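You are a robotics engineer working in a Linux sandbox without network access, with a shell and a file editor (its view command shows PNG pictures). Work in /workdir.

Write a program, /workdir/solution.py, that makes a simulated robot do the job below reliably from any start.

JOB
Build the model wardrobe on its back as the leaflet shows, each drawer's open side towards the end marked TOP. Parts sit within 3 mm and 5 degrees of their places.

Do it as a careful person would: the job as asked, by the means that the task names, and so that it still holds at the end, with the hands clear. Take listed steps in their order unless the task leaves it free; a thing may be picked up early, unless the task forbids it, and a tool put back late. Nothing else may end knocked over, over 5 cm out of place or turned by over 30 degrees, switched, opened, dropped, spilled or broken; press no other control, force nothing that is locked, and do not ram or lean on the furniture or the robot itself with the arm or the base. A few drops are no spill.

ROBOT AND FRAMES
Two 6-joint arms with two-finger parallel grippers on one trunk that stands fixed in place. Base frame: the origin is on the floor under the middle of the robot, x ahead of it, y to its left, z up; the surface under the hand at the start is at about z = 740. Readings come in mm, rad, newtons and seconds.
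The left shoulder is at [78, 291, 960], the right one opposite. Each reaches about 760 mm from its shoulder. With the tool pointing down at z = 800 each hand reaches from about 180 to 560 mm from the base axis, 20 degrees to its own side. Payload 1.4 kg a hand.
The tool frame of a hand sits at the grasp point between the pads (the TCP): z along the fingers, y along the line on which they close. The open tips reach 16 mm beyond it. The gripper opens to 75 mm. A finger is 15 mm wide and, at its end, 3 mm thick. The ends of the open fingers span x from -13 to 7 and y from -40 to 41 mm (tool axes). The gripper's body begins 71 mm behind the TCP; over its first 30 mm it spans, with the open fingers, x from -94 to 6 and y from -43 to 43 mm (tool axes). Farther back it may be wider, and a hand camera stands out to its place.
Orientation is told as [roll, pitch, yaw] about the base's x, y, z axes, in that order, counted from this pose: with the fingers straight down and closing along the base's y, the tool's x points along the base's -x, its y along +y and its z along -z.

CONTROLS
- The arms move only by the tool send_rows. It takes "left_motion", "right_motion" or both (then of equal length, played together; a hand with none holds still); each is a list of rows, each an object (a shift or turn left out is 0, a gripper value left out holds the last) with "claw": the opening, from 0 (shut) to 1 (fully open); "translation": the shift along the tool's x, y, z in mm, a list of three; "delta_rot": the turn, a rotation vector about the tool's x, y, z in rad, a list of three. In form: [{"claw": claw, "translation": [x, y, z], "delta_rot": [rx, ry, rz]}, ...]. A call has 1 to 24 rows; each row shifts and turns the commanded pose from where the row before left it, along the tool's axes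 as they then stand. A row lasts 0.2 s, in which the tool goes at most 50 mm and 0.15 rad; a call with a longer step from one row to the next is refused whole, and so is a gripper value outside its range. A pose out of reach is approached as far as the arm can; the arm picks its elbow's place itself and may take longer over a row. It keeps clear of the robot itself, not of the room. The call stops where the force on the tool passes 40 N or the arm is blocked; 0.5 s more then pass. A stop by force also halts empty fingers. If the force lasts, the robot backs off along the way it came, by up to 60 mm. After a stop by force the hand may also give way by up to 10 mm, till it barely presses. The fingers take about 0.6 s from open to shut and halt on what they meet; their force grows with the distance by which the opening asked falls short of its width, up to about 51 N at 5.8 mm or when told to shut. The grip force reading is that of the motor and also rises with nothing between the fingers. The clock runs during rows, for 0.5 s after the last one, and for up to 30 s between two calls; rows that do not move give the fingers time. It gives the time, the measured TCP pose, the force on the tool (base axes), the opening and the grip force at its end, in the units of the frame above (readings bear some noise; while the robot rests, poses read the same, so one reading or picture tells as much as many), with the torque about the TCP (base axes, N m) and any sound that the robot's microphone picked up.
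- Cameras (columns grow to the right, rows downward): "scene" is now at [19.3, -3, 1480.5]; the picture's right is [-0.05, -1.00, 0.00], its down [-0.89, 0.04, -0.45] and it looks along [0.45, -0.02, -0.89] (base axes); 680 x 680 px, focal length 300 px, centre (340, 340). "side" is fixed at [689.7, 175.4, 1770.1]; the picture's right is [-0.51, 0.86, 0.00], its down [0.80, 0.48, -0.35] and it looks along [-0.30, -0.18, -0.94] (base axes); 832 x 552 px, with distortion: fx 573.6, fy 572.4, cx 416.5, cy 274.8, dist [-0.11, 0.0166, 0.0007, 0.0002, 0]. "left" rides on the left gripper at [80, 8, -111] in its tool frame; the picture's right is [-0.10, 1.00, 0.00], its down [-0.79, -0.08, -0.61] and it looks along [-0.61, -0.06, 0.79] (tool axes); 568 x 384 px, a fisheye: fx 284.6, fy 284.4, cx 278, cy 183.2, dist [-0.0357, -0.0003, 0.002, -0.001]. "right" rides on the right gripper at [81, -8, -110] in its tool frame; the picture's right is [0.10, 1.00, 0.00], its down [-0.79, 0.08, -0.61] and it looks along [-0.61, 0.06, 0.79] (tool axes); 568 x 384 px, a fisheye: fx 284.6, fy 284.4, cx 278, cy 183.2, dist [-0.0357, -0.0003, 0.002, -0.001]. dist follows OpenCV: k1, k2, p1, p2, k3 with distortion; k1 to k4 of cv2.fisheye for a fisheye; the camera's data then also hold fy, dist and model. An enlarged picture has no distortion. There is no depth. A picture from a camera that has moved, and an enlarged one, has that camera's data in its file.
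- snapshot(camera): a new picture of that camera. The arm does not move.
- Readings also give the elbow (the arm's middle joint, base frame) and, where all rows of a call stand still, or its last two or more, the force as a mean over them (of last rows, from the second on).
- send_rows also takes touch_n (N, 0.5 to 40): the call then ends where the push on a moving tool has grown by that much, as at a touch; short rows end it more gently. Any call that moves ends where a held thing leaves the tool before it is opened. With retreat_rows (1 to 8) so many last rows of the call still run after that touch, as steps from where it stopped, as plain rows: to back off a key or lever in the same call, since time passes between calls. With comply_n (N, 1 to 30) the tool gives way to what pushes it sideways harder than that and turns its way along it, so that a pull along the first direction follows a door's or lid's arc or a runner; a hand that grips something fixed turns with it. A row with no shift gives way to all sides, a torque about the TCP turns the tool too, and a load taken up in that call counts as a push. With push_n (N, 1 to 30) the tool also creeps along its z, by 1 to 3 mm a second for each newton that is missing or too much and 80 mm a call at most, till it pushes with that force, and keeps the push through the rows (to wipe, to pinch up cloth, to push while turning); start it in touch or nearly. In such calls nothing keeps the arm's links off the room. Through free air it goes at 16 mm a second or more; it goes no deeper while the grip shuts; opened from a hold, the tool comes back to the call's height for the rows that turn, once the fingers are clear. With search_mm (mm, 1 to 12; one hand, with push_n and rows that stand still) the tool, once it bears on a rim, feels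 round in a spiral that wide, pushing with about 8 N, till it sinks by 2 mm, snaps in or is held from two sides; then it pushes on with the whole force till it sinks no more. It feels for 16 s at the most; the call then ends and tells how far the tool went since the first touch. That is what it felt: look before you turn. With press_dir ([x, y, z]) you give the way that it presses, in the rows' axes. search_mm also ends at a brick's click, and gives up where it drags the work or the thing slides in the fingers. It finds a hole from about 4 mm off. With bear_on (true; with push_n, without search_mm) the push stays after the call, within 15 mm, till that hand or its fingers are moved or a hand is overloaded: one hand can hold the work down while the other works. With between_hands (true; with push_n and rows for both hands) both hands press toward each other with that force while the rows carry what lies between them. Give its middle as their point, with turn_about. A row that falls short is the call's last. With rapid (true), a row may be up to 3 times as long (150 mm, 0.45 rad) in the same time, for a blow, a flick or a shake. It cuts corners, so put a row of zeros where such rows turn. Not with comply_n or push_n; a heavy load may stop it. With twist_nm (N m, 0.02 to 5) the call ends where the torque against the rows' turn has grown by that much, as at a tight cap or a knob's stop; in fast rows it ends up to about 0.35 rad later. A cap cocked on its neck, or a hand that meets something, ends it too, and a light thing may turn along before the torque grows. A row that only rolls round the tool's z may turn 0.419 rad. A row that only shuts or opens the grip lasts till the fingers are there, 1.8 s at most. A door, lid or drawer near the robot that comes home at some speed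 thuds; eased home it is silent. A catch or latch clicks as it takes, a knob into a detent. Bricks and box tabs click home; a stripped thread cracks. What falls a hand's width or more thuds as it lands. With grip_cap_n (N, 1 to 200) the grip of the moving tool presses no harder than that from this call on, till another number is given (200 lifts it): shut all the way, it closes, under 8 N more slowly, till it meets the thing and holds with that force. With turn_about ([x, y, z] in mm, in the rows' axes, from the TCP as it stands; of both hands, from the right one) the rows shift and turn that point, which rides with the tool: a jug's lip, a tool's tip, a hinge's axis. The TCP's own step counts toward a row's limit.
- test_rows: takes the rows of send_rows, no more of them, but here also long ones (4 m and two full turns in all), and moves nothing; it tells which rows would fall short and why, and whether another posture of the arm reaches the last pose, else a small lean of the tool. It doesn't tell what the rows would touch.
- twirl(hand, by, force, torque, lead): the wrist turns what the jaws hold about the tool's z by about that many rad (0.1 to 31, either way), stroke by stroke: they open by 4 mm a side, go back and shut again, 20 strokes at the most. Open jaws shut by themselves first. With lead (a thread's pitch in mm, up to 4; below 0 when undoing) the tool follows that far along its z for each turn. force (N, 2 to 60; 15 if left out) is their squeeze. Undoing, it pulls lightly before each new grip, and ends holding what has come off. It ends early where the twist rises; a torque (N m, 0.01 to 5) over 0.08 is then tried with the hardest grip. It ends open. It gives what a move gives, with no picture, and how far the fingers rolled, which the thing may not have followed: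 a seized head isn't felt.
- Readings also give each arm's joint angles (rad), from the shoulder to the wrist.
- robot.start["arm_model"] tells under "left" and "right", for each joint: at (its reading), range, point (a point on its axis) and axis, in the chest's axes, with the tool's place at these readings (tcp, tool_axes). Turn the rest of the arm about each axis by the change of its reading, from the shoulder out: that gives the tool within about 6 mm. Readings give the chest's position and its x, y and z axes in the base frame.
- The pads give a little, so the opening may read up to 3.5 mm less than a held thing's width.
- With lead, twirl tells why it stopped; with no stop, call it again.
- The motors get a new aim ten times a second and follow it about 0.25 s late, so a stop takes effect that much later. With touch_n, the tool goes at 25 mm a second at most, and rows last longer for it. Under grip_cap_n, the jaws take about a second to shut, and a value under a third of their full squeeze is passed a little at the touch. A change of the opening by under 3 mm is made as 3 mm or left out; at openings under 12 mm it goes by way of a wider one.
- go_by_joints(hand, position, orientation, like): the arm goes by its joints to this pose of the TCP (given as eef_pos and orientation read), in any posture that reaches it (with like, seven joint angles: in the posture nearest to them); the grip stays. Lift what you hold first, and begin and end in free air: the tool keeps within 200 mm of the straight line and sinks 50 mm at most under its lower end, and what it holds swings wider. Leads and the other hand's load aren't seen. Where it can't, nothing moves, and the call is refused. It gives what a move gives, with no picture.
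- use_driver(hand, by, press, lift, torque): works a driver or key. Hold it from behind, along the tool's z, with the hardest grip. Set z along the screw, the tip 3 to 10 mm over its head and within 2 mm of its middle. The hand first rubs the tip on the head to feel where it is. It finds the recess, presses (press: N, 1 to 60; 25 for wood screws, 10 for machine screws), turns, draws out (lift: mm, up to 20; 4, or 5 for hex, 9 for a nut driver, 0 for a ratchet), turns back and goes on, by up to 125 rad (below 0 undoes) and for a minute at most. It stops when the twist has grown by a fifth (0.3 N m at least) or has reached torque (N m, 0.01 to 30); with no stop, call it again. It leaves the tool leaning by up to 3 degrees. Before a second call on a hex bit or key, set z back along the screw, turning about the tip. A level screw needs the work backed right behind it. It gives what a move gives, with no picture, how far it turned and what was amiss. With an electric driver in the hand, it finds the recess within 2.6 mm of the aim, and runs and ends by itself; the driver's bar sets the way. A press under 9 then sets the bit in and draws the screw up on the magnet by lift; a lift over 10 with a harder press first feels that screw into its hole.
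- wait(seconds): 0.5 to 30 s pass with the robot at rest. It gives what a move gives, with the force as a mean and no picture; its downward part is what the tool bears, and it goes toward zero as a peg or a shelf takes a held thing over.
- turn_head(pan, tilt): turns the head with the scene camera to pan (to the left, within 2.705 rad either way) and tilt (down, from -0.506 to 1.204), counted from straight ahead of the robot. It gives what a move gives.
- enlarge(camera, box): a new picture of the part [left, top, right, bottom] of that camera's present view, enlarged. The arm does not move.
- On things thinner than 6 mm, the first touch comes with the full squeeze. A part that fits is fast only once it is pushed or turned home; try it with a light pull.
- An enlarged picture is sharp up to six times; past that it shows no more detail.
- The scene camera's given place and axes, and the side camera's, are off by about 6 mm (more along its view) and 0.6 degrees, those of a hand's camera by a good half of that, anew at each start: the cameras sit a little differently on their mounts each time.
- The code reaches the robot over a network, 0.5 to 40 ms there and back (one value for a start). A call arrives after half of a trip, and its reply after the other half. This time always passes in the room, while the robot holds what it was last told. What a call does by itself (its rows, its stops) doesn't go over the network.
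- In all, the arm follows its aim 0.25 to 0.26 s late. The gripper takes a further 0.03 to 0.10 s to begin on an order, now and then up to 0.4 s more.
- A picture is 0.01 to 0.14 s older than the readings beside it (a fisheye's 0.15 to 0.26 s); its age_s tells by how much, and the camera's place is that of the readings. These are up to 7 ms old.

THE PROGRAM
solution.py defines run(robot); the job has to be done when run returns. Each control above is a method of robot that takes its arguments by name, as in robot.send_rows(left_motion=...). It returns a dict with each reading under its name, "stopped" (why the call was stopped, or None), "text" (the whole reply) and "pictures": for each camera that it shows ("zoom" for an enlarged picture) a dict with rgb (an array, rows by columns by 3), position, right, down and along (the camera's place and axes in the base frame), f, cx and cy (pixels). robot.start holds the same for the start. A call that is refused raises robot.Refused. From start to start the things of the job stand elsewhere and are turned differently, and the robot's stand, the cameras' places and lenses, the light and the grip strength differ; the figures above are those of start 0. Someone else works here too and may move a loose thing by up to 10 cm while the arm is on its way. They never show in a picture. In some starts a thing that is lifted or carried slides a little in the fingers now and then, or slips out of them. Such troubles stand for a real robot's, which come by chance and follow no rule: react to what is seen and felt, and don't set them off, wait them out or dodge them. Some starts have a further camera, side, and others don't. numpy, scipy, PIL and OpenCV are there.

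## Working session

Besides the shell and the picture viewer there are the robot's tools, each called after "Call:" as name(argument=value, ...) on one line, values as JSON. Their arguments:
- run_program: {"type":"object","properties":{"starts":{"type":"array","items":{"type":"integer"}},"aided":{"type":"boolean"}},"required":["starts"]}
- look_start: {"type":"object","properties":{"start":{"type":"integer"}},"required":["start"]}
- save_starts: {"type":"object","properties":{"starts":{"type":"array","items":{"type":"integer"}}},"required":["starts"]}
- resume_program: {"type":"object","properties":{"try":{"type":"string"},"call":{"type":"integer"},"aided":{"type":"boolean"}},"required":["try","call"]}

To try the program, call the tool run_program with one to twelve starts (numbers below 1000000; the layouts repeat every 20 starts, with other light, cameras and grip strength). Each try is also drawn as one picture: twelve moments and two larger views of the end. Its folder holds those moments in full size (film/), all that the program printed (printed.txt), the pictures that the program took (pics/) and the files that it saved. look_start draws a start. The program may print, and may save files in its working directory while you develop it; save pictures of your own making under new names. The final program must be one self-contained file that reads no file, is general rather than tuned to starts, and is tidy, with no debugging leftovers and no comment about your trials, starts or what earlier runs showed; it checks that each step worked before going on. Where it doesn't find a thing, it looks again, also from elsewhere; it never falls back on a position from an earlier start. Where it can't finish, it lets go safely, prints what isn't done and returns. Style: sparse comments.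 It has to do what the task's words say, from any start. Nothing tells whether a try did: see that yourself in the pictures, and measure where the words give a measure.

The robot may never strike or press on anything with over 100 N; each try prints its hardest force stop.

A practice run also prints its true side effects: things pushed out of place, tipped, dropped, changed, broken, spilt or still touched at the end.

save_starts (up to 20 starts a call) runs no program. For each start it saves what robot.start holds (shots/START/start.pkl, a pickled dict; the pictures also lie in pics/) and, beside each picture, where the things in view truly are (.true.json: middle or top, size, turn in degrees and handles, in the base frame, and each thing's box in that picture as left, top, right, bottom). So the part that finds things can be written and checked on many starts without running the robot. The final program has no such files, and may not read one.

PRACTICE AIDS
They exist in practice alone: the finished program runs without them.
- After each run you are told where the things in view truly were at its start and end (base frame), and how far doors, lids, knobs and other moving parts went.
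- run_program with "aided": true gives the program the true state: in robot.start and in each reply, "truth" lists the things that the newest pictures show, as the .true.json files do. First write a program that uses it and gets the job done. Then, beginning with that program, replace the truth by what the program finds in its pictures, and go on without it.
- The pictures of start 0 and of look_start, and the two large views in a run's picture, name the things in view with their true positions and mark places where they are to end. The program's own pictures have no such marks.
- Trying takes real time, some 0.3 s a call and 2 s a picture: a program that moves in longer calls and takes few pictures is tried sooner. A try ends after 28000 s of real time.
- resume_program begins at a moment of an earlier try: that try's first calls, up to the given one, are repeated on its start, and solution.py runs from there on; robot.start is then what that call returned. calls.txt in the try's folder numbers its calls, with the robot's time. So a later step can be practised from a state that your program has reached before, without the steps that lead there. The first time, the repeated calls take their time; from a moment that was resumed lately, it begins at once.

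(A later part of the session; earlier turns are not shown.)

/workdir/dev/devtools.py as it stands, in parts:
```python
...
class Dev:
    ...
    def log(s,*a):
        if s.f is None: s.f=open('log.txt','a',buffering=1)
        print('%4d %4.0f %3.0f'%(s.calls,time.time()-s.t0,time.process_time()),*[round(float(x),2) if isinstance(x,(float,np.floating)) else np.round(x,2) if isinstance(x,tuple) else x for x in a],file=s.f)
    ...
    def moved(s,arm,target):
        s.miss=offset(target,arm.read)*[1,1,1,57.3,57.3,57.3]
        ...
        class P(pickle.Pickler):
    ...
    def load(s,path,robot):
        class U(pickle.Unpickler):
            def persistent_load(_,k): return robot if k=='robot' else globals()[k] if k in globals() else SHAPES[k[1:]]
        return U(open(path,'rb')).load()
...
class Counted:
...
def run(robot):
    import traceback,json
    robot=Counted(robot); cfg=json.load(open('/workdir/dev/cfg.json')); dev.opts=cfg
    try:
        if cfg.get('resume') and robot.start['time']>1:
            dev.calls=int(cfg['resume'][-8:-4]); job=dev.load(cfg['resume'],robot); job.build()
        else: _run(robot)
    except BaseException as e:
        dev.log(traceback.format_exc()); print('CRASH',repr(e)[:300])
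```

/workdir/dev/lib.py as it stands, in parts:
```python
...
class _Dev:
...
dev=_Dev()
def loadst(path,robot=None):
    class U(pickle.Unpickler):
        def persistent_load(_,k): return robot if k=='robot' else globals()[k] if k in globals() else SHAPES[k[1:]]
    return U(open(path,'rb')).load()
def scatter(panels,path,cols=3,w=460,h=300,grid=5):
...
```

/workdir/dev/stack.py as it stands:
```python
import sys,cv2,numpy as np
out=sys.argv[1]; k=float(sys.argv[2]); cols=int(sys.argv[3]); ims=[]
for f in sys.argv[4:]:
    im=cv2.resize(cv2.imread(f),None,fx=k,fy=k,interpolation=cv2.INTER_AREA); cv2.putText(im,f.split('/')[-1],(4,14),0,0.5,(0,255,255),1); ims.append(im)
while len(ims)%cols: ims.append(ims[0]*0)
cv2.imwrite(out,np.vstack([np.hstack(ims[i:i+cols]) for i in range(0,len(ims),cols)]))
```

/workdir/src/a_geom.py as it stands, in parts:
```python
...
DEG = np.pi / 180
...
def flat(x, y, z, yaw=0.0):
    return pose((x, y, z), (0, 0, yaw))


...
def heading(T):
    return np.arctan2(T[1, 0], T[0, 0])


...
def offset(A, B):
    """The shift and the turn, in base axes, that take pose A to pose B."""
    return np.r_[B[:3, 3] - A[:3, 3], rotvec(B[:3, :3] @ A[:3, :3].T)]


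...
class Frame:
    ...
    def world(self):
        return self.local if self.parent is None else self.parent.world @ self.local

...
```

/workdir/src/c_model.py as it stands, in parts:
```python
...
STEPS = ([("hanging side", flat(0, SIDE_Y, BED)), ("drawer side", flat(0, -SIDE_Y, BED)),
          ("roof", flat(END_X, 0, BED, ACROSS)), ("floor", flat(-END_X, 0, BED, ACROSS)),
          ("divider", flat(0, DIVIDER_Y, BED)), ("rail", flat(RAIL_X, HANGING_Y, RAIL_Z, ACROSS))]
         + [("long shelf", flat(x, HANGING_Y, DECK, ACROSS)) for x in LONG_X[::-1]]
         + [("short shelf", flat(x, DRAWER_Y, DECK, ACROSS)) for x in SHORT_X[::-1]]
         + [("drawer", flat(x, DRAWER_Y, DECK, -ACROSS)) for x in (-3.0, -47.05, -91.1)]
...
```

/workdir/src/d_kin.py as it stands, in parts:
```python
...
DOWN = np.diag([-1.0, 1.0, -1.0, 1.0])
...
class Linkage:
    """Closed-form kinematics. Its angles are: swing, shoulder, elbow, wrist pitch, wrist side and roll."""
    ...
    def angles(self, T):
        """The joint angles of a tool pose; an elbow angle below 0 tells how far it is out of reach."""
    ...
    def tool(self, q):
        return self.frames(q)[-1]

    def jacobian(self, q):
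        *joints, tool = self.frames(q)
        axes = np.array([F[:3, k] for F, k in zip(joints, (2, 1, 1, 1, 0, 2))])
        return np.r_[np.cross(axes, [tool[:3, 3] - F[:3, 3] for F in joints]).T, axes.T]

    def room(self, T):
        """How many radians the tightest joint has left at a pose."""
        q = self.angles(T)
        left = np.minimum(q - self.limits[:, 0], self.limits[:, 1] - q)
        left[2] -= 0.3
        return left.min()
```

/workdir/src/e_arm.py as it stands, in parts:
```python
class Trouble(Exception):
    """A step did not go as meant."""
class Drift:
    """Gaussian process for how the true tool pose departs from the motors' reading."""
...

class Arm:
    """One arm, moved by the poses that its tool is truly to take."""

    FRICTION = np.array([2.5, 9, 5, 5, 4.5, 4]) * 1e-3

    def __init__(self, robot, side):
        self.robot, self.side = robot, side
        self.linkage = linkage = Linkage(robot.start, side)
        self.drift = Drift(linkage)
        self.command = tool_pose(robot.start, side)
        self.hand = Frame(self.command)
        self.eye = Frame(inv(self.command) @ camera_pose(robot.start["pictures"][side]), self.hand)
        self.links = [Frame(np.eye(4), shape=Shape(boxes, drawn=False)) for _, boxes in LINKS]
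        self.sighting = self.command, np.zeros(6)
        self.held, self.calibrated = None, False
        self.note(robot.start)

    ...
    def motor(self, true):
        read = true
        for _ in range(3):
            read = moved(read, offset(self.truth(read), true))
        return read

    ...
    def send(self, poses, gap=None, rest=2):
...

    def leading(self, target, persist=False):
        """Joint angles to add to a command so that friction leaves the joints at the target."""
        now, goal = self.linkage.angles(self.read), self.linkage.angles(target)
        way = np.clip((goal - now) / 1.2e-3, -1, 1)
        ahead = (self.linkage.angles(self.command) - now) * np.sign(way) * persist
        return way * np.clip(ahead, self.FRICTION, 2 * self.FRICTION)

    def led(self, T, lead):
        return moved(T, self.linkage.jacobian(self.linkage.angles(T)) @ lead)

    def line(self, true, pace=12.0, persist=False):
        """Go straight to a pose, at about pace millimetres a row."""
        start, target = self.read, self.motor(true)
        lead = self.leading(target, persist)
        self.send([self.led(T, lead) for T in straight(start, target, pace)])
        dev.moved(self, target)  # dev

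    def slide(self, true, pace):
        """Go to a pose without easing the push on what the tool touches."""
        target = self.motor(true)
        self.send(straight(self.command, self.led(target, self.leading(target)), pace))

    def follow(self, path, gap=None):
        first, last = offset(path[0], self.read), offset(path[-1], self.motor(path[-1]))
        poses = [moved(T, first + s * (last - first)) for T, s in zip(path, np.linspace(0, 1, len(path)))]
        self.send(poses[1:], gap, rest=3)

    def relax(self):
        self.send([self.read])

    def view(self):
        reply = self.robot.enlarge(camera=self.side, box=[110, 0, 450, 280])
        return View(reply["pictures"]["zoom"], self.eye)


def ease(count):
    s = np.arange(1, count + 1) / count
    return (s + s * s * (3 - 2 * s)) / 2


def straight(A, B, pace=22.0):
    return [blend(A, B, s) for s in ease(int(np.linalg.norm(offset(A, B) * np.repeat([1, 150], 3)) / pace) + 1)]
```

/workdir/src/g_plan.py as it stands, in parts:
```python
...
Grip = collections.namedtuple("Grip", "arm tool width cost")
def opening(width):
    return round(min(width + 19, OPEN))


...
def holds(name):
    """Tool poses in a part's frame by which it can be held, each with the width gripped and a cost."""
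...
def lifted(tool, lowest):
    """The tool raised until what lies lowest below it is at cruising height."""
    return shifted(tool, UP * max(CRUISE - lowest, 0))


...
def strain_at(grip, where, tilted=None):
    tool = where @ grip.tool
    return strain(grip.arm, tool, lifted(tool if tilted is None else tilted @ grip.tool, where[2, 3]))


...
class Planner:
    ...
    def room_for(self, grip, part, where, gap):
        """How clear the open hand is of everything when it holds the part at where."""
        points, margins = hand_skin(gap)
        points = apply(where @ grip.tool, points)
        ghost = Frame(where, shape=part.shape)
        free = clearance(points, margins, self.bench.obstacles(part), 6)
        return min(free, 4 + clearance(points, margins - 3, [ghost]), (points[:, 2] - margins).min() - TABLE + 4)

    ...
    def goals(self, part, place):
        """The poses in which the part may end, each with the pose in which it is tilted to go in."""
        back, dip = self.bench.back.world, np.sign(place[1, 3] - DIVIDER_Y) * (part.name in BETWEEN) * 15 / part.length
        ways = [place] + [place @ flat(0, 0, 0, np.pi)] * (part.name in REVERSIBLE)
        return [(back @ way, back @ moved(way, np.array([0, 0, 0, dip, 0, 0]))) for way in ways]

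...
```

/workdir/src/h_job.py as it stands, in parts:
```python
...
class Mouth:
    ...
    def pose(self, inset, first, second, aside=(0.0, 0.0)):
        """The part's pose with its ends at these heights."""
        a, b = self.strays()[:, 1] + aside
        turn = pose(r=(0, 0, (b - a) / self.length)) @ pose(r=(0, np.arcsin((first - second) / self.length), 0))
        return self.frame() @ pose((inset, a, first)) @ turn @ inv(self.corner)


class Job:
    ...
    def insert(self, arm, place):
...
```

```bash
cd /workdir; for s in 0 2; do echo start $s; cut -c1-200 runs/015_start$s/log.txt | head -8; tail -3 runs/015_start$s/printed.txt | cut -c1-200; done; cat > /tmp/t.py <<'E'
import sys; sys.path.insert(0,'/workdir/dev')
from lib import *
st=pickle.load(open('shots/2/start.pkl','rb'))
L=Linkage(st,'right')
for T in (flat(480,-20,930,90*DEG)@pose(r=(0,-20*DEG,0))@DOWN, flat(470,-20,900,90*DEG)@pose(r=(0,20*DEG,0))@DOWN, flat(480,-20,880,90*DEG)@pose(r=(0,-20*DEG,0))@DOWN): print(L.room(T),L.angles(T))
import resource; print(resource.getrusage(0).ru_maxrss/1e3)
E
OMP_NUM_THREADS=1 python3 /tmp/t.py; df -h /workdir | tail -1; du -sh runs
```

```text
start 0
 614 2238  12 0 A [  247.27   315.1    168.02   152.98    43.69    23.98   648.43   821.15 -1381.39   639.41  -244.96   -65.76]
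 752 2346  13 0 B [  246.24   292.37   195.1    228.33   362.62    43.65   229.96  1156.07 -4495.05  2589.64   548.48  -570.27]
start 2
 101   92   1 3 A [ 2.03 11.03  3.75  2.67  4.66  4.46 -0.45 -2.1  -1.26  0.06 -0.01 -0.19]
 199  181   2 3 B [ 2.49 12.09  6.31  4.19  5.64  4.16 -1.59 -4.46  1.97 -3.61  1.09  0.8 ]
 297  268   2 3 C [ 2.51 12.58  7.24  4.66  5.4   4.13 -1.13 -3.58  1.49 -4.34  0.25  0.71]
 395  344   3 3 D [ 2.53 12.62  7.17  4.72  5.75  4.34 -0.74 -3.24 -1.71 -1.7   1.23 -0.5 ]
 493  423   4 3 E [ 2.45 12.69  7.26  4.73  5.72  4.05 -0.68 -2.32 -0.7  -1.73 -0.52 -2.71]
1166 2543  15 0 A [  264.11   316.89   167.68   139.22    52.82    31.6    671.98   848.04 -1377.96   651.62  -253.38   -40.54]
1302 2784  16 0 B [  -95.39   301.07   210.9    263.05   283.3   -169.71   332.14   261.65 -6766.14  5971.97   377.71  -549.21]
0.024773118357152235 [ 0.56 -0.59  0.32  0.08  0.29  0.98]
-0.7933938770802431 [ 0.75 -0.03 -0.49  0.76 -0.25  0.79]
0.3336655888866045 [ 0.56 -0.65  0.63 -0.18  0.29  0.98]
90.276
/dev/vda        252G  3.6G   78G   5% /
1.9G	runs
```

```bash
cd /workdir; cat src/b_vision.py
```

```text
# ---------------------------------------------------------------- fitting models to pictures

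def camera_pose(picture):
    T = np.eye(4)
    T[:3, :3] = Rotation.from_matrix(np.array([picture[k] for k in ("right", "down", "along")]).T).as_matrix()
    T[:3, 3] = picture["position"]
    return T


VIVID = np.float32(np.eye(3) + 0.9 * np.outer([1, -1, 0], [1, -1, 0]))


class View:
    """An undistorted picture, with reds set off from greens, and the frame of the camera that took it."""

    def __init__(self, picture, frame):
        self.picture, self.frame, self.f = picture, frame, picture["f"]
        self.centre = np.array([picture["cx"], picture["cy"]]) - 0.5
        self.rgb = cv2.GaussianBlur(cv2.transform(picture["rgb"].astype(np.float32), VIVID), (0, 0), 0.6)
        self.size = np.array(self.rgb.shape[1::-1])

    def project(self, points):
        P = apply(inv(self.frame.world), points)
        return self.centre + self.f * P[..., :2] / np.maximum(P[..., 2:], 1.0)

    def inside(self, uv, margin=4):
        return ((uv > margin) & (uv < self.size - 1 - margin)).all(-1)

    def colours(self, uv):
        uv = np.asarray(uv, np.float32)
        pairs = uv.reshape(-1, 2)
        pad = np.pad(pairs, ((0, -len(pairs) % 256), (0, 0))).reshape(-1, 256, 2)
        out = cv2.remap(self.rgb, pad, None, cv2.INTER_LINEAR, borderMode=cv2.BORDER_REPLICATE)
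        return out.reshape(-1, 3)[:len(pairs)].reshape(uv.shape[:-1] + (3,))

    def halved(self):
        small = cv2.resize(self.picture["rgb"], None, fx=0.5, fy=0.5, interpolation=cv2.INTER_AREA)
        cx, cy = (self.centre + 0.5) / 2
        return View({"rgb": small, "f": self.f / 2, "cx": cx, "cy": cy}, self.frame)

    def covered(self, bodies):
        mask = np.zeros(self.rgb.shape[:2], np.uint8)
        for body in bodies:
            for b in body.shape.boxes:
                corners = apply(body.world, list(itertools.product(*(b + [[-2.5], [2.5]]).T)))
                cv2.fillConvexPoly(mask, cv2.convexHull(np.clip(self.project(corners), -1e4, 1e4).astype(np.int32)), 1)
        return mask > 0


class Probes:
    """Points on the visible edges of some bodies, with the picture's contrast across each."""

    def __init__(self, view, wanted, bodies, reach):
        self.view, self.reach = view, int(reach)
        self.scatter(wanted, bodies)
        if len(self.local):
            self.scan()

    def scatter(self, wanted, bodies):
        view, eye = self.view, self.view.frame.world[:3, 3]
        rows = [np.zeros((0, 12))]
        for k, body in enumerate(bodies):
            T = body.world
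            edges, sharp = body.shape.outline(apply(inv(T), eye))
            if not len(edges):
                continue
            ends = view.project(apply(T, edges))
            seen = (ends.max(1) > 0).all(1) & (ends.min(1) < view.size).all(1)
            count = np.clip(np.linalg.norm(ends[:, 1] - ends[:, 0], axis=1) / 4, 1, 300).astype(int) * seen
            edge = np.repeat(np.arange(len(edges)), count)
            index = np.arange(len(edge)) - np.repeat(np.cumsum(count) - count, count)
            along = edges[edge, 1] - edges[edge, 0]
            local = edges[edge, 0] + along * ((index + 0.5) / count[edge])[:, None]
            use = (body in wanted) & sharp[edge] & ((index % 2 == 0) | (count[edge] < 12))
            along = along / np.linalg.norm(along, axis=1)[:, None]
            rows.append(np.c_[local, apply(T, local), along @ T[:3, :3].T, np.full(len(edge), k), edge + 1000 * k, use])
        rows = np.concatenate(rows)
        rows = rows[view.inside(view.project(rows[:, 3:6]))]
        rows = rows[~hidden(eye, rows[:, 3:6], bodies)]
        uv = view.project(rows[:, 3:6])
        tangent = view.project(rows[:, 3:6] + 0.2 * rows[:, 6:9]) - uv
        tangent /= np.linalg.norm(tangent, axis=1)[:, None] + 1e-9
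        normal = tangent[:, ::-1] * [-1, 1]
        keep = rows[:, 11] > 0
        pairs = cKDTree(uv).query_pairs(3.8, output_type="ndarray")
        for i, j in (pairs.T, pairs.T[::-1]):
            apart = np.abs(((uv[j] - uv[i]) * normal[i]).sum(1))
            keep[i[(rows[i, 10] != rows[j, 10]) & (apart > 0.5) & (np.abs((normal[i] * normal[j]).sum(1)) > 0.7)]] = False
        rows, self.uv, self.normal, self.tangent = rows[keep], uv[keep], normal[keep], tangent[keep]
        self.local, self.edge = rows[:, :3], rows[:, 10].astype(int)
        self.members = {bodies[int(k)]: np.flatnonzero(rows[:, 9] == k) for k in np.unique(rows[:, 9])}

    def scan(self):
        steps = np.arange(-self.reach - 2, self.reach + 3)
        line = self.uv[:, None] + steps[:, None] * self.normal[:, None]
        rgb = sum(self.view.colours(line + s * self.tangent[:, None]) for s in (-2.0, -0.7, 0.7, 2.0)) / 4
        slope = np.linalg.norm(rgb[:, 2:] - rgb[:, :-2], axis=2)
        left, mid, right = slope[:, :-2], slope[:, 1:-1], slope[:, 2:]
        contrast = mid / (rgb[:, 2:-2].mean(2) + 40)
        peak = (mid >= left) & (mid > right) & (contrast > 0.03)
        self.peak = steps[2:-2] + np.clip(0.5 * (left - right) / np.minimum(left - 2 * mid + right, -1e-6), -0.5, 0.5)
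        self.strength = peak * np.minimum((contrast - 0.02) / 0.1, 1.0)
        _, group, size = np.unique(self.edge, return_inverse=True, return_counts=True)
        self.crowd = size[group]

    def linearise(self, frames):
        """How far each probe now lies across its edge from where it was scanned, and the slopes of that."""
        points = np.zeros_like(self.local)
        for body, rows in self.members.items():
            points[rows] = apply(body.world, self.local[rows])
        T = self.view.frame.world
        P = apply(inv(T), points)
        shift = ((self.view.project(points) - self.uv) * self.normal).sum(1)
        pull = np.c_[self.normal, -(self.normal * P[:, :2]).sum(1) / P[:, 2]] * (self.view.f / P[:, 2:]) @ T[:3, :3].T
        J = np.zeros((len(points), 6 * len(frames)))
        for k, frame in enumerate(frames):
            sign = np.full(len(points), -float(frame in self.view.frame.chain()))
            for body, rows in self.members.items():
                sign[rows] += frame in body.chain()
            if sign.any():
                W = frame.world
                g = pull @ W[:3, :3] * sign[:, None]
                J[:, 6 * k:6 * k + 6] = np.c_[g, np.cross(apply(inv(W), points), g)]
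        return shift, J

    def match(self, shift, width):
        miss = self.peak - shift[:, None]
        worth = self.strength * np.exp(-0.5 * (miss / width) ** 2)
        best = worth.argmax(1)
        rows = np.arange(len(best))
        return miss[rows, best], worth[rows, best]


def nudge(frames, step):
    for k, frame in enumerate(frames):
        frame.local = frame.local @ pose(step[6 * k:6 * k + 3], step[6 * k + 3:6 * k + 6])


def search(views, wanted, bodies, spread, rng, reach=40):
    """Move the frames of spread, within about twice their deviations, to where the edges agree best."""
    frames, scale = list(spread), np.concatenate(list(spread.values()))
    slopes, tables = [], []
    for view in views:
        probes = Probes(view, wanted, bodies, reach)
        if len(probes.local):
            J = probes.linearise(frames)[1] * scale
            rows = np.flatnonzero(np.abs(J).max(1) > 0)
            rows = rng.permutation(rows)[:400]
            slopes.append(J[rows])
            tables.append(probes.strength[rows] / np.sqrt(1 + probes.crowd[rows, None] / 12))
    if sum(map(len, slopes)) < 8:
        return
    J, table = np.float32(np.concatenate(slopes)), np.float32(np.concatenate(tables))
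    total = table.max(1).sum() + 1e-6
    table = np.pad(table, ((0, 0), (1, 1)))
    base = np.arange(len(table)) * table.shape[1]
    swing = np.sqrt((J ** 2).sum(1).mean())
    values, axes = np.linalg.eigh(J.T @ J / len(J))
    crowd = np.r_[np.zeros((1, len(scale))), rng.normal(size=(2500, len(scale)))]
    for width in np.geomspace(np.clip(swing / 2.5, 1.5, 7), 1.0, 7):
        soft = np.zeros_like(table)
        for shift in range(-int(2.5 * width), int(2.5 * width) + 1):
            soft = np.maximum(soft, ndimage.shift(table, (0, shift), order=0) * np.exp(-0.5 * (shift / width) ** 2))
        soft[:, [0, -1]] = 0
        cells = np.clip(np.float32(crowd) @ J.T + (reach + 1.5), 0, table.shape[1] - 1).astype(int)
        score = soft.ravel()[cells + base].sum(1) / total - 0.002 * (crowd ** 2).sum(1)
        best = crowd[np.argsort(-score)[:60]]
        jump = axes * np.minimum(0.6, 0.7 * width / np.sqrt(np.maximum(values, 1e-9) * np.sum(values > width ** 2 / 4) + 1e-9))
        crowd = np.r_[best, np.repeat(best, 16, 0) + rng.normal(size=(960, len(scale))) @ jump.T]
    nudge(frames, best[0] * scale)


class Fit:
    """Least squares on the edges, each frame of spread tied to its prior pose."""

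    def __init__(self, views, wanted, bodies, spread, prior=None, widths=((3.0, 2.0, 1.4), (1.2, 0.8, 0.7))):
        self.frames = frames = list(spread)
        prior = {f: f.local.copy() for f in frames} | (prior or {})
        tie = 1 / np.concatenate(list(spread.values())) ** 2
        for stage in widths:
            self.probes = [p for p in (Probes(v, wanted, bodies, 3 * stage[0] + 2) for v in views) if len(p.local)]
            for width in np.repeat(stage, 2):
                H = np.diag(tie)
                g = -tie * np.concatenate([twist(inv(prior[f]) @ f.local) for f in frames])
                for probes in self.probes:
                    shift, J = probes.linearise(frames)
                    miss, worth = probes.match(shift, width)
                    weight = worth / (0.3 ** 2 + probes.crowd * 0.15 ** 2)
                    H += J.T @ (J * weight[:, None])
                    g += J.T @ (weight * miss)
                nudge(frames, np.linalg.solve(H, g))
        self.cov = np.linalg.inv(H)
        self.tally = {}
        for probes in self.probes:
            miss, worth = probes.match(probes.linearise([])[0], 1.0)
            for body, rows in probes.members.items():
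                self.tally[probes.view, body] = np.array([((np.abs(miss[rows]) < 1) & (worth[rows] > 0.1)).sum(), len(rows)])

    def count(self, body=None, view=None):
        return sum((n for (v, b), n in self.tally.items() if body in (None, b) and view in (None, v)), np.zeros(2))

    def tried(self, body):
        return self.count(body)[1]

    def support(self, body=None, view=None):
        """The share of probes that found their edge, and how many did."""
        found, tried = self.count(body, view)
        return found / max(tried, 1), found

    def worth(self):
        found, tried = self.count()
        return 2 * found - tried

    def deviation(self, frame):
        k = 6 * self.frames.index(frame)
        return np.sqrt(np.diag(self.cov)[k:k + 6])


class Survey:
    """Pictures laid onto level planes over a region, to find things of known outline beside the known ones."""

    def __init__(self, views, region, known, cell):
        self.views, self.origin, self.cell = views, np.array(region[::2], float), cell
        self.masks = [view.covered(known) for view in views]
        steps = [np.arange(lo + cell / 4, hi, cell / 2) for lo, hi in (region[:2], region[2:])]
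        self.grid = np.stack(np.meshgrid(*[s[:len(s) // 2 * 2] for s in steps], indexing="ij"), -1)
        self.cells = np.array(self.grid.shape[:2]) // 2

    def plane(self, z):
        """Edge strength at height z, by the cosine and sine of twice the edge's direction."""
        points = np.dstack([self.grid, np.full(self.grid.shape[:2], z)])
        rgb = np.zeros(points.shape, np.float32)
        seen, free = np.zeros((2,) + points.shape[:2], bool)
        for view, mask in zip(self.views, self.masks):
            uv = view.project(points)
            fresh = view.inside(uv) & ~seen
            if fresh.any():
                rgb[fresh] = view.colours(uv[fresh])
                free[fresh] = ~mask[tuple(uv[fresh].astype(int).T[::-1])]
                seen |= fresh
        gx, gy = (cv2.Sobel(rgb, -1, *d, scale=1 / 8) for d in ((0, 1), (1, 0)))
        power = (gx * gx + gy * gy).sum(2) + 1e-6
        weight = np.clip(np.sqrt(power) / (rgb.mean(2) + 40) / 0.04 - 0.2, 0, 1) / power * free
        field = np.dstack([(gy * gy - gx * gx).sum(2) * weight, -2 * (gx * gy).sum(2) * weight])
        return cv2.GaussianBlur(cv2.resize(field, self.cells[::-1], interpolation=cv2.INTER_AREA), (0, 0), 0.6)

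    @staticmethod
    def template(bodies):
        """Points and directions of the level edges that show from above, height by height."""
        rows = []
        for body in bodies:
            edges, sharp = body.shape.outline(apply(inv(body.world), 1e5 * UP))
            for a, b in apply(body.world, edges[sharp]):
                if abs(a[2] - b[2]) < 1:
                    s = np.arange(0.75, np.linalg.norm(b - a), 1.5)[:, None] / np.linalg.norm(b - a)
                    rows.append(np.c_[a + s * (b - a), np.full(len(s), np.arctan2(*(b - a)[1::-1]))])
        rows = np.concatenate(rows)
        for body, rise in itertools.product(bodies, (1.0, 5.0, 20.0)):
            rows = rows[box_distance(apply(inv(body.world), rows[:, :3] + rise * UP), body.shape.boxes) > 0.1]
        levels, level = np.unique(rows[:, 2].round(), return_inverse=True)
        return [(z, rows[level == k]) for k, z in enumerate(levels) if (level == k).mean() > 0.1]

    def spot(self, root, bodies, count, yaws):
        """The likeliest poses of root, on which the bodies hang, at its present height and tilt."""
        kept = root.local
        root.local = lying = moved(kept, -np.r_[kept[:2, 3], 0, 0, 0, heading(kept)])
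        levels = self.template(bodies)
        root.local = kept
        radius = max(np.linalg.norm(rows[:, :2], axis=1).max() for _, rows in levels)
        size = [cv2.getOptimalDFTSize(int(n + radius / self.cell)) for n in self.cells]
        spectra = [cv2.dft(np.pad(self.plane(z), [(0, s - n) for s, n in zip(size, self.cells)] + [(0, 0)]))
                   for z, _ in levels]
        found = []
        for yaw in np.arange(*yaws, min(1.7 * self.cell / radius, 0.1)):
            total = 0
            for spectrum, (_, rows) in zip(spectra, levels):
                cells = np.round(apply(flat(0, 0, 0, yaw), rows[:, :3])[:, :2] / self.cell).astype(int) % size
                kernel = np.zeros_like(spectrum)
                np.add.at(kernel, tuple(cells.T), np.c_[np.cos(2 * (rows[:, 3] + yaw)), np.sin(2 * (rows[:, 3] + yaw))])
                total = total + cv2.mulSpectrums(spectrum, cv2.dft(kernel), 0, conjB=True)
            score = cv2.idft(total)[:self.cells[0], :self.cells[1], 0].copy()
            peaks = np.argwhere((score == cv2.dilate(score, np.ones((7, 7)))) & (score > 0.3 * score.max()))
            for cell in peaks[np.argsort(-score[tuple(peaks.T)])[:count]]:
                found.append((score[tuple(cell)], *(self.origin + (cell + 0.5) * self.cell), yaw))
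        best = []
        for _, x, y, yaw in sorted(found, reverse=True):
            if len(best) < count and all(np.hypot(x - a, y - b) > 8 or abs(wrap(yaw - c)) > 0.3 for a, b, c in best):
                best.append((x, y, yaw))
        return [flat(x, y, 0, yaw) @ lying for x, y, yaw in best]
```

```bash
cd /workdir; rm -rf runs/011_* runs/012_* runs/015_*; python3 - <<'E'
import re
p='src/e_arm.py'; s=open(p).read()
s=s.replace('''class Arm:
    """One arm, moved by the poses that its tool is truly to take."""

    FRICTION = np.array([2.5, 9, 5, 5, 4.5, 4]) * 1e-3

''','''# How far each joint jumps when it breaks away from friction.
JUMP = np.array([1.0, 3, 5, 6, 3, 3]) * 1e-3


class Lag:
    """Kalman filter for how far each joint trails its command: a friction band and a sag."""

    NOISE = (np.array([1.2, 3.5, 5, 5, 2.5, 2.5]) * 1e-3) ** 2
    SPREAD = (np.array([(0.7, 1), (3, 4), (3.5, 6), (2, 5), (1.5, 3.5), (1.5, 1.5)]) * 1e-3) ** 2
    USUAL = np.array([(2.8, 0), (12.7, -1.5), (6, -2.5), (4, 0), (5.4, 0), (4.5, 0)]) * 1e-3

    def __init__(self):
        self.mean, self.cov = self.USUAL.copy(), self.SPREAD[:, None] * np.eye(2)

    def fade(self, step):
        keep = 0.995 * np.exp(-np.linalg.norm(step[1:5]))
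        self.mean = self.USUAL + keep * (self.mean - self.USUAL)
        self.cov = keep ** 2 * self.cov + (1 - keep ** 2) * self.SPREAD[:, None] * np.eye(2)

    def learn(self, step, lag):
        for j in np.flatnonzero(np.abs(step) > 0.8 * JUMP + 0.8e-3):
            h = np.array([np.sign(step[j]), 1.0])
            gain = self.cov[j] @ h / (h @ self.cov[j] @ h + self.NOISE[j])
            self.mean[j] += gain * np.clip(lag[j] - h @ self.mean[j], -0.015, 0.015)
            self.cov[j] -= np.outer(gain, h @ self.cov[j])
        self.mean = np.clip(self.mean, [0, -0.015], [0.02, 0.015])

    def lead(self, way):
        return self.mean[:, 0] * way + self.mean[:, 1]


def fewest_joints(slopes, miss):
    """The step that best takes out a miss, given that each joint that moves adds its own jump."""
    noise, best = (slopes ** 2).sum(0) * JUMP ** 2 / 2, None
    for use in np.array(list(itertools.product((0, 1), repeat=6)))[1:]:
        A = slopes * use
        step = np.linalg.solve(A.T @ A + np.eye(6) / 0.015 ** 2, A.T @ miss) * use
        cost = ((A @ step - miss) ** 2).sum() + noise @ use + step @ step / 0.015 ** 2
        if best is None or cost < best[0]:
            best = cost, step
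    return np.clip(best[1], -0.03, 0.03)


class Arm:
    """One arm, moved by the poses that its tool is truly to take."""

''')
s=s.replace("self.drift = Drift(linkage)","self.drift, self.lag = Drift(linkage), Lag()")
a=s.index("    def leading(self"); b=s.index("    def follow(self")
s=s[:a]+'''    def led(self, T, lead):
        return moved(T, self.linkage.jacobian(self.linkage.angles(T)) @ lead)

    def drive(self, poses, free, rest=2):
        """Send poses and tell how far the joints went; in free air that shows how they trail."""
        before = self.linkage.angles(self.read)
        self.send(poses, rest=rest)
        after = self.linkage.angles(self.read)
        self.lag.fade(after - before)
        if free:
            self.lag.learn(after - before, self.linkage.angles(self.command) - after)
        return after - before

    def aim(self, true):
        """The reading for a true pose, and the lead with which friction leaves the joints there."""
        target = self.motor(true)
        if self.linkage.room(target) < -0.2:
            raise Trouble(f"the {self.side} arm can't reach that far")
        way = (self.linkage.angles(target) - self.linkage.angles(self.read)) / 1.2e-3
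        return target, self.lag.lead(np.clip(way, -1, 1))

    def line(self, true, pace=12.0, free=True):
        """Go straight to a pose, at about pace millimetres a row."""
        target, lead = self.aim(true)
        self.drive([self.led(T, lead) for T in straight(self.read, target, pace)], free)
        dev.moved(self, target)  # dev

    def slide(self, true, pace):
        """Go to a pose without easing the push on what the tool touches."""
        self.send(straight(self.command, self.led(*self.aim(true)), pace))

    def trim(self, true, weigh, free=True, rounds=7):
        """Nudge a few joints at a time until the reading's errors, as weigh scales them, are under 1."""
        target, stuck = self.motor(true), np.zeros(6)
        for _ in range(rounds):
            miss = weigh @ offset(self.read, target)
            if np.abs(miss).max() < 1:
                break
            now, command = self.linkage.angles(self.read), self.linkage.angles(self.command)
            J = self.linkage.jacobian(now)
            step = fewest_joints(weigh @ J, miss)
            way = np.sign(step)
            lead = step + self.lag.lead(way)
            lead = np.where(way * stuck > 0, way * np.maximum(way * lead, way * (command - now) + 0.8 * JUMP), lead)
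            change = np.clip(now + lead - command, -0.05, 0.05) * (free | (way != 0))
            went = self.drive([moved(self.command, J @ change)], free, rest=1)
            stuck = way * (went * way < 0.8 * JUMP + 0.8e-3)
        dev.moved(self, target)  # dev

'''+s[b:]
s=s.replace('''        self.send(poses[1:], gap, rest=3)
''','''        self.drive(poses[1:], False, rest=3)
''').replace("def follow(self, path, gap=None):","def follow(self, path):")
s=s.replace('''    def relax(self):
        self.send([self.read])''','''    def relax(self):
        self.send([self.led(self.read, self.lag.lead(0))])''')
open(p,'w').write(s)
p='dev/devtools.py'; s=open(p).read()
s=s.replace('''    robot=Counted(robot); cfg=''','''    import resource,signal
    def late(*a): print('WATCHDOG'); dev.log('WATCHDOG',''.join(traceback.format_stack()[-6:])); os._exit(0)
    signal.signal(signal.SIGALRM,late); signal.alarm(json.load(open('/workdir/dev/cfg.json')).get('limit',3000))
    resource.setrlimit(resource.RLIMIT_DATA,(int(1.0e9),)*2)
    robot=Counted(robot); cfg=''')
s=s.replace('''        dev.log(traceback.format_exc()); print('CRASH',repr(e)[:300])''','''        dev.log(traceback.format_exc()); print('CRASH',repr(e)[:300])
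    dev.log('END rss',resource.getrusage(0).ru_maxrss//1000)''')
s=s.replace('''        return U(open(path,'rb')).load()''','''        job=U(open(path,'rb')).load()
        for arm in job.bench.arms:
            if not hasattr(arm,'lag'): arm.lag=Lag()
        for k,v in vars(Job(robot,bench=job.bench)).items(): vars(job).setdefault(k,v)
        return job''')
open(p,'w').write(s)
E
ls runs/013_start0/ck*; tail -30 runs/013_start0/log.txt | cut -c1-200 | grep -v "obs top"; cat > /tmp/t.py <<'E'
import sys; sys.path.insert(0,'/workdir/dev')
from lib import *
job=loadst(sorted(glob.glob('runs/013_start0/ck*.pkl'))[-1]); b=job.bench; P=job.planner
print(b.back.world[:3,3],heading(b.back.world)/DEG)
for p in b.parts:
    if p.name in('door','stand','left rack','right rack'): print(p.name,p.world[:3,3],heading(p.world)/DEG)
for p in b.parts:
    if p.name=='door':
        for arm in b.arms:
            for h in holds('door'):
                g=Grip(arm,*h); T=p.world@g.tool
                if arm.linkage.room(T)>-0.1 and g.cost<5: print(arm.side,g.tool[:3,2].round(1),g.tool[:3,1].round(1),'room %.2f'%arm.linkage.room(T),'lift %.2f'%arm.linkage.room(lifted(T,740)),arm.linkage.angles(T),'clear %.1f'%P.room_for(g,p,p.world,opening(7.5)),[round(strain_at(g,*P.goals(p,pl)[0]),1) for _,pl in STEPS[-2:]])
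        print()
print(b.arms[0].linkage.limits)
E
OMP_NUM_THREADS=1 python3 /tmp/t.py
```

```text
runs/013_start0/ck0086.pkl
runs/013_start0/ck0146.pkl
runs/013_start0/ck0195.pkl
runs/013_start0/ck0227.pkl
runs/013_start0/ck0305.pkl
runs/013_start0/ck0340.pkl
runs/013_start0/ck0424.pkl
runs/013_start0/ck0478.pkl
runs/013_start0/ck0538.pkl
runs/013_start0/ck0612.pkl
runs/013_start0/ck0680.pkl
runs/013_start0/ck0750.pkl
runs/013_start0/ck0810.pkl
runs/013_start0/ck0911.pkl
runs/013_start0/ck0979.pkl
runs/013_start0/ck1048.pkl
runs/013_start0/ck1122.pkl
runs/013_start0/ck1157.pkl
runs/013_start0/ck1217.pkl
runs/013_start0/ck1290.pkl
1280 1981 214       improve door 2217.0 2218.0 [-0.33 -0.1   1.43  0.06  0.87  0.1 ]
1280 1981 214 door -5.0 [-0.5  -0.44 -6.74 -1.11  0.25 -4.99] [0.22 0.   0.82 0.  ] [-2.5  1.9  1.3]
1283 1989 215       improve door 2210.0 2189.0 [ 0.73  0.04 -2.75 -0.13 -1.68 -0.11]
1283 1989 215 door -6.0 [-0.3  -0.51 -5.34 -0.91  0.14 -4.76] [0.22 0.   0.83 0.  ] [-2.5  0.4  2.5]
1287 1998 216       improve door 2199.0 2203.0 [-1.51 -0.09 -0.92 -0.14  2.6  -0.04]
1287 1998 216 settle door [ 0.74 96.  ] [-0.01  0.27 -0.6   1.08  0.2   0.21]
1290 2003 216       improve hanging side 1446.0 1467.0 [ 0.01  0.    0.    0.02 -0.    0.01]
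1290 2003 216       improve drawer side 1467.0 1459.0 [ 0.   -0.02  0.01 -0.02  0.    0.  ]
1290 2003 216       improve door 1467.0 1499.0 [ 1.22 -0.11  7.84  0.09  0.43 -0.14]
1290 2003 216 UNSEATED rail [ 0.91 32.  ] [-0.41  2.01 -2.44  0.25  0.48  0.3 ]
1290 2003 216 UNSEATED door [  0.79 143.  ] [ 0.4   0.5   7.6   0.46 -0.42 -0.02]
1290 2003 216 CHECKPOINT door
1290 2003 216 Traceback (most recent call last):
  File "solution.py", line 1803, in run
    else: _run(robot)
          ~~~~^^^^^^^
  File "solution.py", line 1736, in run
    job.build()
    ~~~~~~~~~^^
  File "solution.py", line 1715, in build
    self.fit_in(*STEPS[self.done])
    ~~~~~~~~~~~^^^^^^^^^^^^^^^^^^^
  File "solution.py", line 1690, in fit_in
    part, grip = min(((p, g) for p, g in plans if g), key=lambda o: o[1].cost)
                 ~~~^^^^^^^^^^^^^^^^^^^^^^^^^^^^^^^^^^^^^^^^^^^^^^^^^^^^^^^^^^
ValueError: min() iterable argument is empty

[361.32 -13.31 740.04] 2.8805811928191694
left rack [414.97 206.87 740.  ] 0.0518908123469407
right rack [ 415.44 -244.2   740.01] 0.08616404674622978
stand [416.94 417.09 740.  ] 0.03456561973946511
door [360.32  -1.24 814.73] -177.14505600420406
left [-0.3  0.  -0.9] [0. 1. 0.] room -0.10 lift -0.10 [-0.96 -1.13  1.76 -0.82  0.28 -2.16] clear 5.6 [inf, inf]
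left [-0.5  0.  -0.9] [0. 1. 0.] room -0.07 lift -0.07 [-1.02 -1.14  1.87 -1.    0.45 -2.13] clear 4.2 [inf, inf]
left [-0.5  0.  -0.9] [-0. -1.  0.] room 0.88 lift 0.67 [-0.85 -1.12  1.63 -0.86  0.39  0.83] clear 6.0 [0, inf]
left [-0.3  0.  -0.9] [-0. -1.  0.] room 0.88 lift 0.49 [-0.79 -1.04  1.48 -0.67  0.25  0.81] clear 6.0 [0, inf]
left [-0.2  0.  -1. ] [-0. -1.  0.] room 0.70 lift 0.31 [-0.73 -0.94  1.3  -0.49  0.11  0.78] clear 6.0 [0, inf]
left [ 0.  0. -1.] [-0. -1.  0.] room 0.50 lift 0.11 [-0.68 -0.81  1.11 -0.3  -0.01  0.73] clear 6.0 [0, inf]
left [ 0.2 -0.  -1. ] [-0. -1.  0.] room 0.29 lift -0.13 [-0.64 -0.65  0.87 -0.08 -0.12  0.68] clear 6.0 [np.float64(2.0), inf]
left [ 0.3 -0.  -0.9] [-0. -1.  0.] room 0.03 lift -0.50 [-0.61 -0.45  0.56  0.18 -0.22  0.62] clear 5.6 [inf, inf]
right [-0.5  0.  -0.9] [-0. -1.  0.] room 1.00 lift 0.65 [ 0.9  -1.05  1.52 -0.82 -0.38 -0.78] clear 6.0 [0, inf]
right [-0.3  0.  -0.9] [-0. -1.  0.] room 0.83 lift 0.44 [ 0.84 -0.96  1.34 -0.62 -0.25 -0.76] clear 6.0 [0, inf]
right [-0.2  0.  -1. ] [-0. -1.  0.] room 0.62 lift 0.23 [ 0.79 -0.84  1.14 -0.42 -0.12 -0.74] clear 6.0 [0, inf]
right [ 0.  0. -1.] [-0. -1.  0.] room 0.40 lift -0.03 [ 0.75 -0.69  0.9  -0.19 -0.   -0.7 ] clear 6.0 [np.float64(0.5), inf]
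right [ 0.2 -0.  -1. ] [-0. -1.  0.] room 0.13 lift -0.40 [ 0.71 -0.5   0.57  0.07  0.11 -0.65] clear 6.0 [inf, inf]

[[-3.02  2.58]
 [-3.11  0.49]
 [ 0.    2.81]
 [-2.87  0.21]
 [-1.54  1.54]
 [-2.06  2.06]]
```

```bash
cd /workdir; grep -n "missing\|discover door\|facing" runs/013_start0/log.txt | cut -c1-150; awk '/CHECKPOINT door/{f=1} f' runs/013_start0/log.txt | grep -v "improve" | cut -c1-190 | head -52; python3 dev/stack.py /tmp/a.jpg 0.8 1 runs/013_start0/o1268.jpg runs/013_start0/o1287.jpg 2>&1 | tail -1; ls runs/013_start0/o12[5-9]* runs/013_start0/film | tr '\n' ' '
```

```text
5:  10   27  12 discover door 0.77 [219.46 289.86 739.85] 90.78
6:  10   34  17 discover door None [  0.   0. 740.] 0.0
10:  10   50  28 facing 81.0 0.99
11:  10   50  29 facing 15.0 1.6
12:  10   51  29 facing 22.0 1.09
13:  10   51  29 missing ['door']
1217 1847 202 CHECKPOINT door
1217 1847 202 PLAN door left 5.45 [ -0.58 -17.45  22.84] [ 0.17 -0.   -0.98] [-0. -1.  0.]
1223 1857 202    obs top 0.85/106 own 0.82/261  dh [-0.1  1.1 -2.3 -0.2  0.  -0. ]  motor [-1.3 -0.9 -2.6 -0.7  0.3  0.1]
1223 1857 202 pick door 18.96 [  0.72 116.  ] [ -4.29  -1.74 -46.34   0.33   0.8   -0.57]
1226 1860 202    obs top 0.91/109 own 0.78/246  dh [0.2 0.2 0.7 0.2 0.4 0.3]  motor [-0.9  2.9 -1.   0.3  0.3  0.1]
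1226 1860 202 pick door 0 [  0.83 119.  ] [  0.8   -2.52 -18.86  -0.47  -0.69  -0.39]
1229 1863 202    obs top 0.87/99 own 0.79/262  dh [-0.4  0.5  0.1 -0.   0.3  0. ]  motor [ 1.9  1.1  1.6  0.1 -0.2  0.3]
1229 1863 202 pick door 0 [  0.87 154.  ] [-1.55 -1.39 -1.6  -0.1  -0.16 -0.35]
1231 1866 202 gripped 7.5
1235 1873 203    obs top 0.95/96 own 0.90/338 held 0.85/126 dh [-0.4 -2.3  0.3 -0.  -0.2 -0.1] [ 0.4 -1.5  6.  -0.3  0.7 -0.4] motor [ 1.4 -0.3 -1.5 -0.1 -0.5 -0.1]
1235 1873 203 lifted [  0.85 126.  ] [-2.34  1.34 -4.41 -0.34 -1.09  0.31]
1238 1882 203    obs top 0.94/1469 own 0.92/969 held 0.80/138 dh [ 0.8  0.8 -0.7  0.1 -0.   0. ] [ 3.6 -1.3 -4.2  0.3  0.6  0.5] motor [ 1.4 -0.3 -1.5 -0.1 -0.5 -0.1]
1238 1882 203 hover [ 5.64  7.75 16.53  4.59  7.17 34.68]
1241 1888 204    obs top 0.95/1480 own 0.90/979 held 0.77/127 dh [-0.9 -1.5  0.3  0.  -0.  -0.2] [-0.4  0.  -0.6  0.2  0.9 -0.1] motor [ 3.9  1.4 -1.6  0.4 -0.7 -0. ]
1241 1888 204 line up [ 5  4 16] [ 8.55  3.63 -1.1   7.48  2.18 17.2 ] [0.21 0.   0.51 0.  ] [-0.8  1.1 -0.4]
1244 1893 205    obs top 0.94/1471 own 0.89/924 held 0.79/128 dh [-0.3 -0.7 -0.1 -0.1  0.1 -0.1] [-0.   0.   0.1 -0.   0.  -0. ] motor [ 2.3  0.5 -1.8  0.7 -0.7 -0.1]
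1244 1893 205 line up [ 5  4 16] [ 6.99  3.69  0.79  6.21  2.29 15.34] [0.22 0.   0.51 0.  ] [-1.3  0.9 -0.9]
1247 1897 205    obs top 0.95/1483 own 0.90/938 held 0.77/128 dh [-0.1  0.1 -0.5 -0.   0.1 -0. ] [ 0.1  0.  -0.2 -0.1  0.  -0. ] motor [ 2.9  0.8 -1.   0.6 -0.7 -0. ]
1247 1897 205 line up [ 5  4 16] [ 7.77  4.37  0.98  6.94  3.72 15.4 ] [0.18 0.   0.53 0.  ] [-0.9 -0.3 -1.5]
1250 1902 206    obs top 0.94/1474 own 0.90/937 held 0.77/131 dh [-0.3  0.5 -0.3  0.1 -0.  -0. ] [-0.1 -0.  -0.  -0.  -0.1  0. ] motor [ 2.9  0.7 -2.4  0.4 -0.5 -0. ]
1250 1902 206 line up [ 5  4 16] [ 7.82  4.65  0.36  7.04  4.2  14.06] [0.16 0.   0.51 0.  ] [ 0.7 -0.2 -0.7]
1253 1909 207    obs top 0.95/1448 own 0.91/917 held 0.72/104 dh [ 0.6  0.8 -0.1 -0.1  0.2  0.2] [-2.3  0.   0.   0.2 -3.6  0.1] motor [ 1.5  1.3 -2.1  0.5  0.2 -0.1]
1253 1909 207 work in [ 5.  -8.8  7. ] [0. 0.] [ 8.99  4.65 -3.17  8.45  5.34 -2.29] [0.19 0.   0.72 0.  ] [ 1.2 -0.1 -0.2]
1256 1916 208    obs top 0.94/1451 own 0.93/939 held 0.77/116 dh [ 0.6  0.4  0.1 -0.   0.1  0.1] [-0.2  0.2 -0.3 -0.2  0.6 -0.2] motor [ 2.6  2.5 -0.5 -0.1  0.  -0.2]
1256 1916 208 line up [-3.  -7.8  4. ] [ 0.6   5.75 -9.47 -0.44  4.91  4.29] [-0.08  0.    0.53  0.  ] [ 2.3 -1.7  0.2]
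1259 1923 209    obs top 0.94/1428 own 0.93/958 held 0.80/125 dh [ 0.9  0.1  0.2 -0.  -0.3 -0. ] [-0.  -0.   0.   0.1 -0.   0. ] motor [ 2.4  2.5 -1.   0.2 -0.3 -0.2]
1259 1923 209 line up [-3.  -7.8  4. ] [ 0.6   5.78 -9.52 -0.46  5.1   4.36] [-0.09  0.    0.53  0.  ] [-0.1  0.   0.4]
1262 1930 209    obs top 0.95/1476 own 0.94/923 held 0.84/114 dh [ 0.3 -0.3  0.3  0.1 -0.   0. ] [ 3.3 -0.2  0.6  0.2  1.4  0.3] motor [ 3.   1.9 -0.3  0.1 -0.5 -0.1]
1262 1930 209 line up [-3.  -7.8  4. ] [ -2.54   4.23 -11.    -3.97   4.47   7.93] [-0.1   0.    0.51  0.  ] [ 0.   2.3 -0.9]
1265 1936 210    obs top 0.94/1497 own 0.93/917 held 0.76/111 dh [-1.6 -1.9  0.2 -0.   0.  -0.3] [-0.1 -0.1  0.2  0.2  0.1  0.1] motor [ 2.1  1.4 -1.1  0.3 -0.7 -0.1]
1265 1936 210 line up [-3.  -7.8  4. ] [ -2.33   3.62 -10.19  -3.41   2.16   4.65] [-0.06  0.    0.51  0.  ] [-1.2  0.6 -1.1]
1268 1944 211    obs top 0.94/1495 own 0.92/924 held 0.78/125 dh [-0.4  0.2  0.5  0.1  0.2  0. ] [ 0.1  0.  -0.2  0.1 -0.  -0. ] motor [ 1.3  0.5  3.   0.  -0.9  0. ]
1268 1944 211 work in [ -3.   -9.8 -10.8] [0. 0.] [-2.26  3.69 -7.9  -2.59  3.58 -6.27] [0.18 0.   0.51 0.  ] [-2.3  1.6  0.5]
1271 1954 212    obs top 0.94/1536 own 0.90/934 held 0.68/126 dh [0.5 1.6 0.2 0.  0.1 0.2] [-4.9  0.  -0.1  0.6 -0.1 -0.1] motor [ 1.3  0.5  3.   0.  -0.9  0. ]
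1271 1955 212 door -2.0 [ 3.48  3.03 -3.91  2.84  2.87 -6.87] [0.17 0.   0.79 0.  ] [-2.3  1.2  0.7]
1274 1965 213    obs top 0.93/1468 own 0.92/985 held 0.71/122 dh [ 0.4  1.1 -0.6  0.1  0.1  0.1] [ 3.5  0.1 -0.2 -0.   0.8  0.1] motor [ 1.3  0.5  3.   0.  -0.9  0. ]
1274 1965 213 door -3.0 [-0.09  0.67 -9.12 -0.72  2.09 -4.98] [0.19 0.   0.78 0.  ] [0.4 0.2 1.5]
1277 1974 213    obs top 0.93/1488 own 0.91/913 held 0.80/96 dh [-0.  -0.6  0.5 -0.  -0.3  0. ] [ 0.6 -0.1 -1.   0.1  0.3 -0. ] motor [ 1.3  0.5  3.   0.  -0.9  0. ]
1277 1974 213 door -4.0 [-0.49 -0.4  -8.94 -1.16  0.47 -5.39] [0.17 0.   0.82 0.  ] [-2.3  2.3  1.2]
1280 1981 214    obs top 0.93/1503 own 0.90/933 held 0.76/114 dh [-0.7 -0.6 -0.2 -0.   0.1 -0.1] [-0.1  0.1  0.3 -0.1  0.1  0. ] motor [ 1.3  0.5  3.   0.  -0.9  0. ]
1280 1981 214 door -5.0 [-0.5  -0.44 -6.74 -1.11  0.25 -4.99] [0.22 0.   0.82 0.  ] [-2.5  1.9  1.3]
1283 1989 215    obs top 0.94/1505 own 0.90/899 held 0.78/111 dh [-1.   0.7  0.3  0.2  0.2 -0.1] [-0.2  0.   0.4  0.  -0.  -0. ] motor [ 1.3  0.5  3.   0.  -0.9  0. ]
1283 1989 215 door -6.0 [-0.3  -0.51 -5.34 -0.91  0.14 -4.76] [0.22 0.   0.83 0.  ] [-2.5  0.4  2.5]
1287 1998 216    obs top 0.94/1443 own 0.92/935  dh [ 0.5 -1.1 -0.9 -0.2 -0.1 -0. ]  motor [ 1.3  0.5  3.   0.  -0.9  0. ]
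1287 1998 216 settle door [ 0.74 96.  ] [-0.01  0.27 -0.6   1.08  0.2   0.21]
1290 2003 216 UNSEATED rail [ 0.91 32.  ] [-0.41  2.01 -2.44  0.25  0.48  0.3 ]
1290 2003 216 UNSEATED door [  0.79 143.  ] [ 0.4   0.5   7.6   0.46 -0.42 -0.02]
1290 2003 216 CHECKPOINT door
1290 2003 216 Traceback (most recent call last):
  File "solution.py", line 1803, in run
    else: _run(robot)
          ~~~~^^^^^^^
runs/013_start0/o1250.jpg runs/013_start0/o1253.jpg runs/013_start0/o1256.jpg runs/013_start0/o1259.jpg runs/013_start0/o1262.jpg runs/013_start0/o1265.jpg runs/013_start0/o1268.jpg runs/013_start0/o1271.jpg runs/013_start0/o1274.jpg runs/013_start0/o1277.jpg runs/013_start0/o1280.jpg runs/013_start0/o1283.jpg runs/013_start0/o1287.jpg  runs/013_start0/film: 00_0s.png 01_66s.png 02_99s.png 03_158s.png 04_219s.png 05_310s.png 06_431s.png 07_604s.png 08_790s.png 09_976s.png 10_1141s.png 11_1328s.png 
```

View /workdir/runs/013_start0/i1290.jpg

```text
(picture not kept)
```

```bash
cd /workdir; python3 dev/stack.py /tmp/a.jpg 1.0 1 runs/013_start0/o1223.jpg runs/013_start0/o1287.jpg; ls runs/013_start0/pics | tail -4; ls runs/013_start0/pics | head -14
```

```text
996_zoom.json
996_zoom.png
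999_zoom.json
999_zoom.png
000_left.json
000_left.png
000_right.json
000_right.png
000_scene.json
000_scene.png
000_side.json
000_side.png
005_scene.json
005_scene.png
006_zoom.json
006_zoom.png
007_zoom.json
007_zoom.png
```

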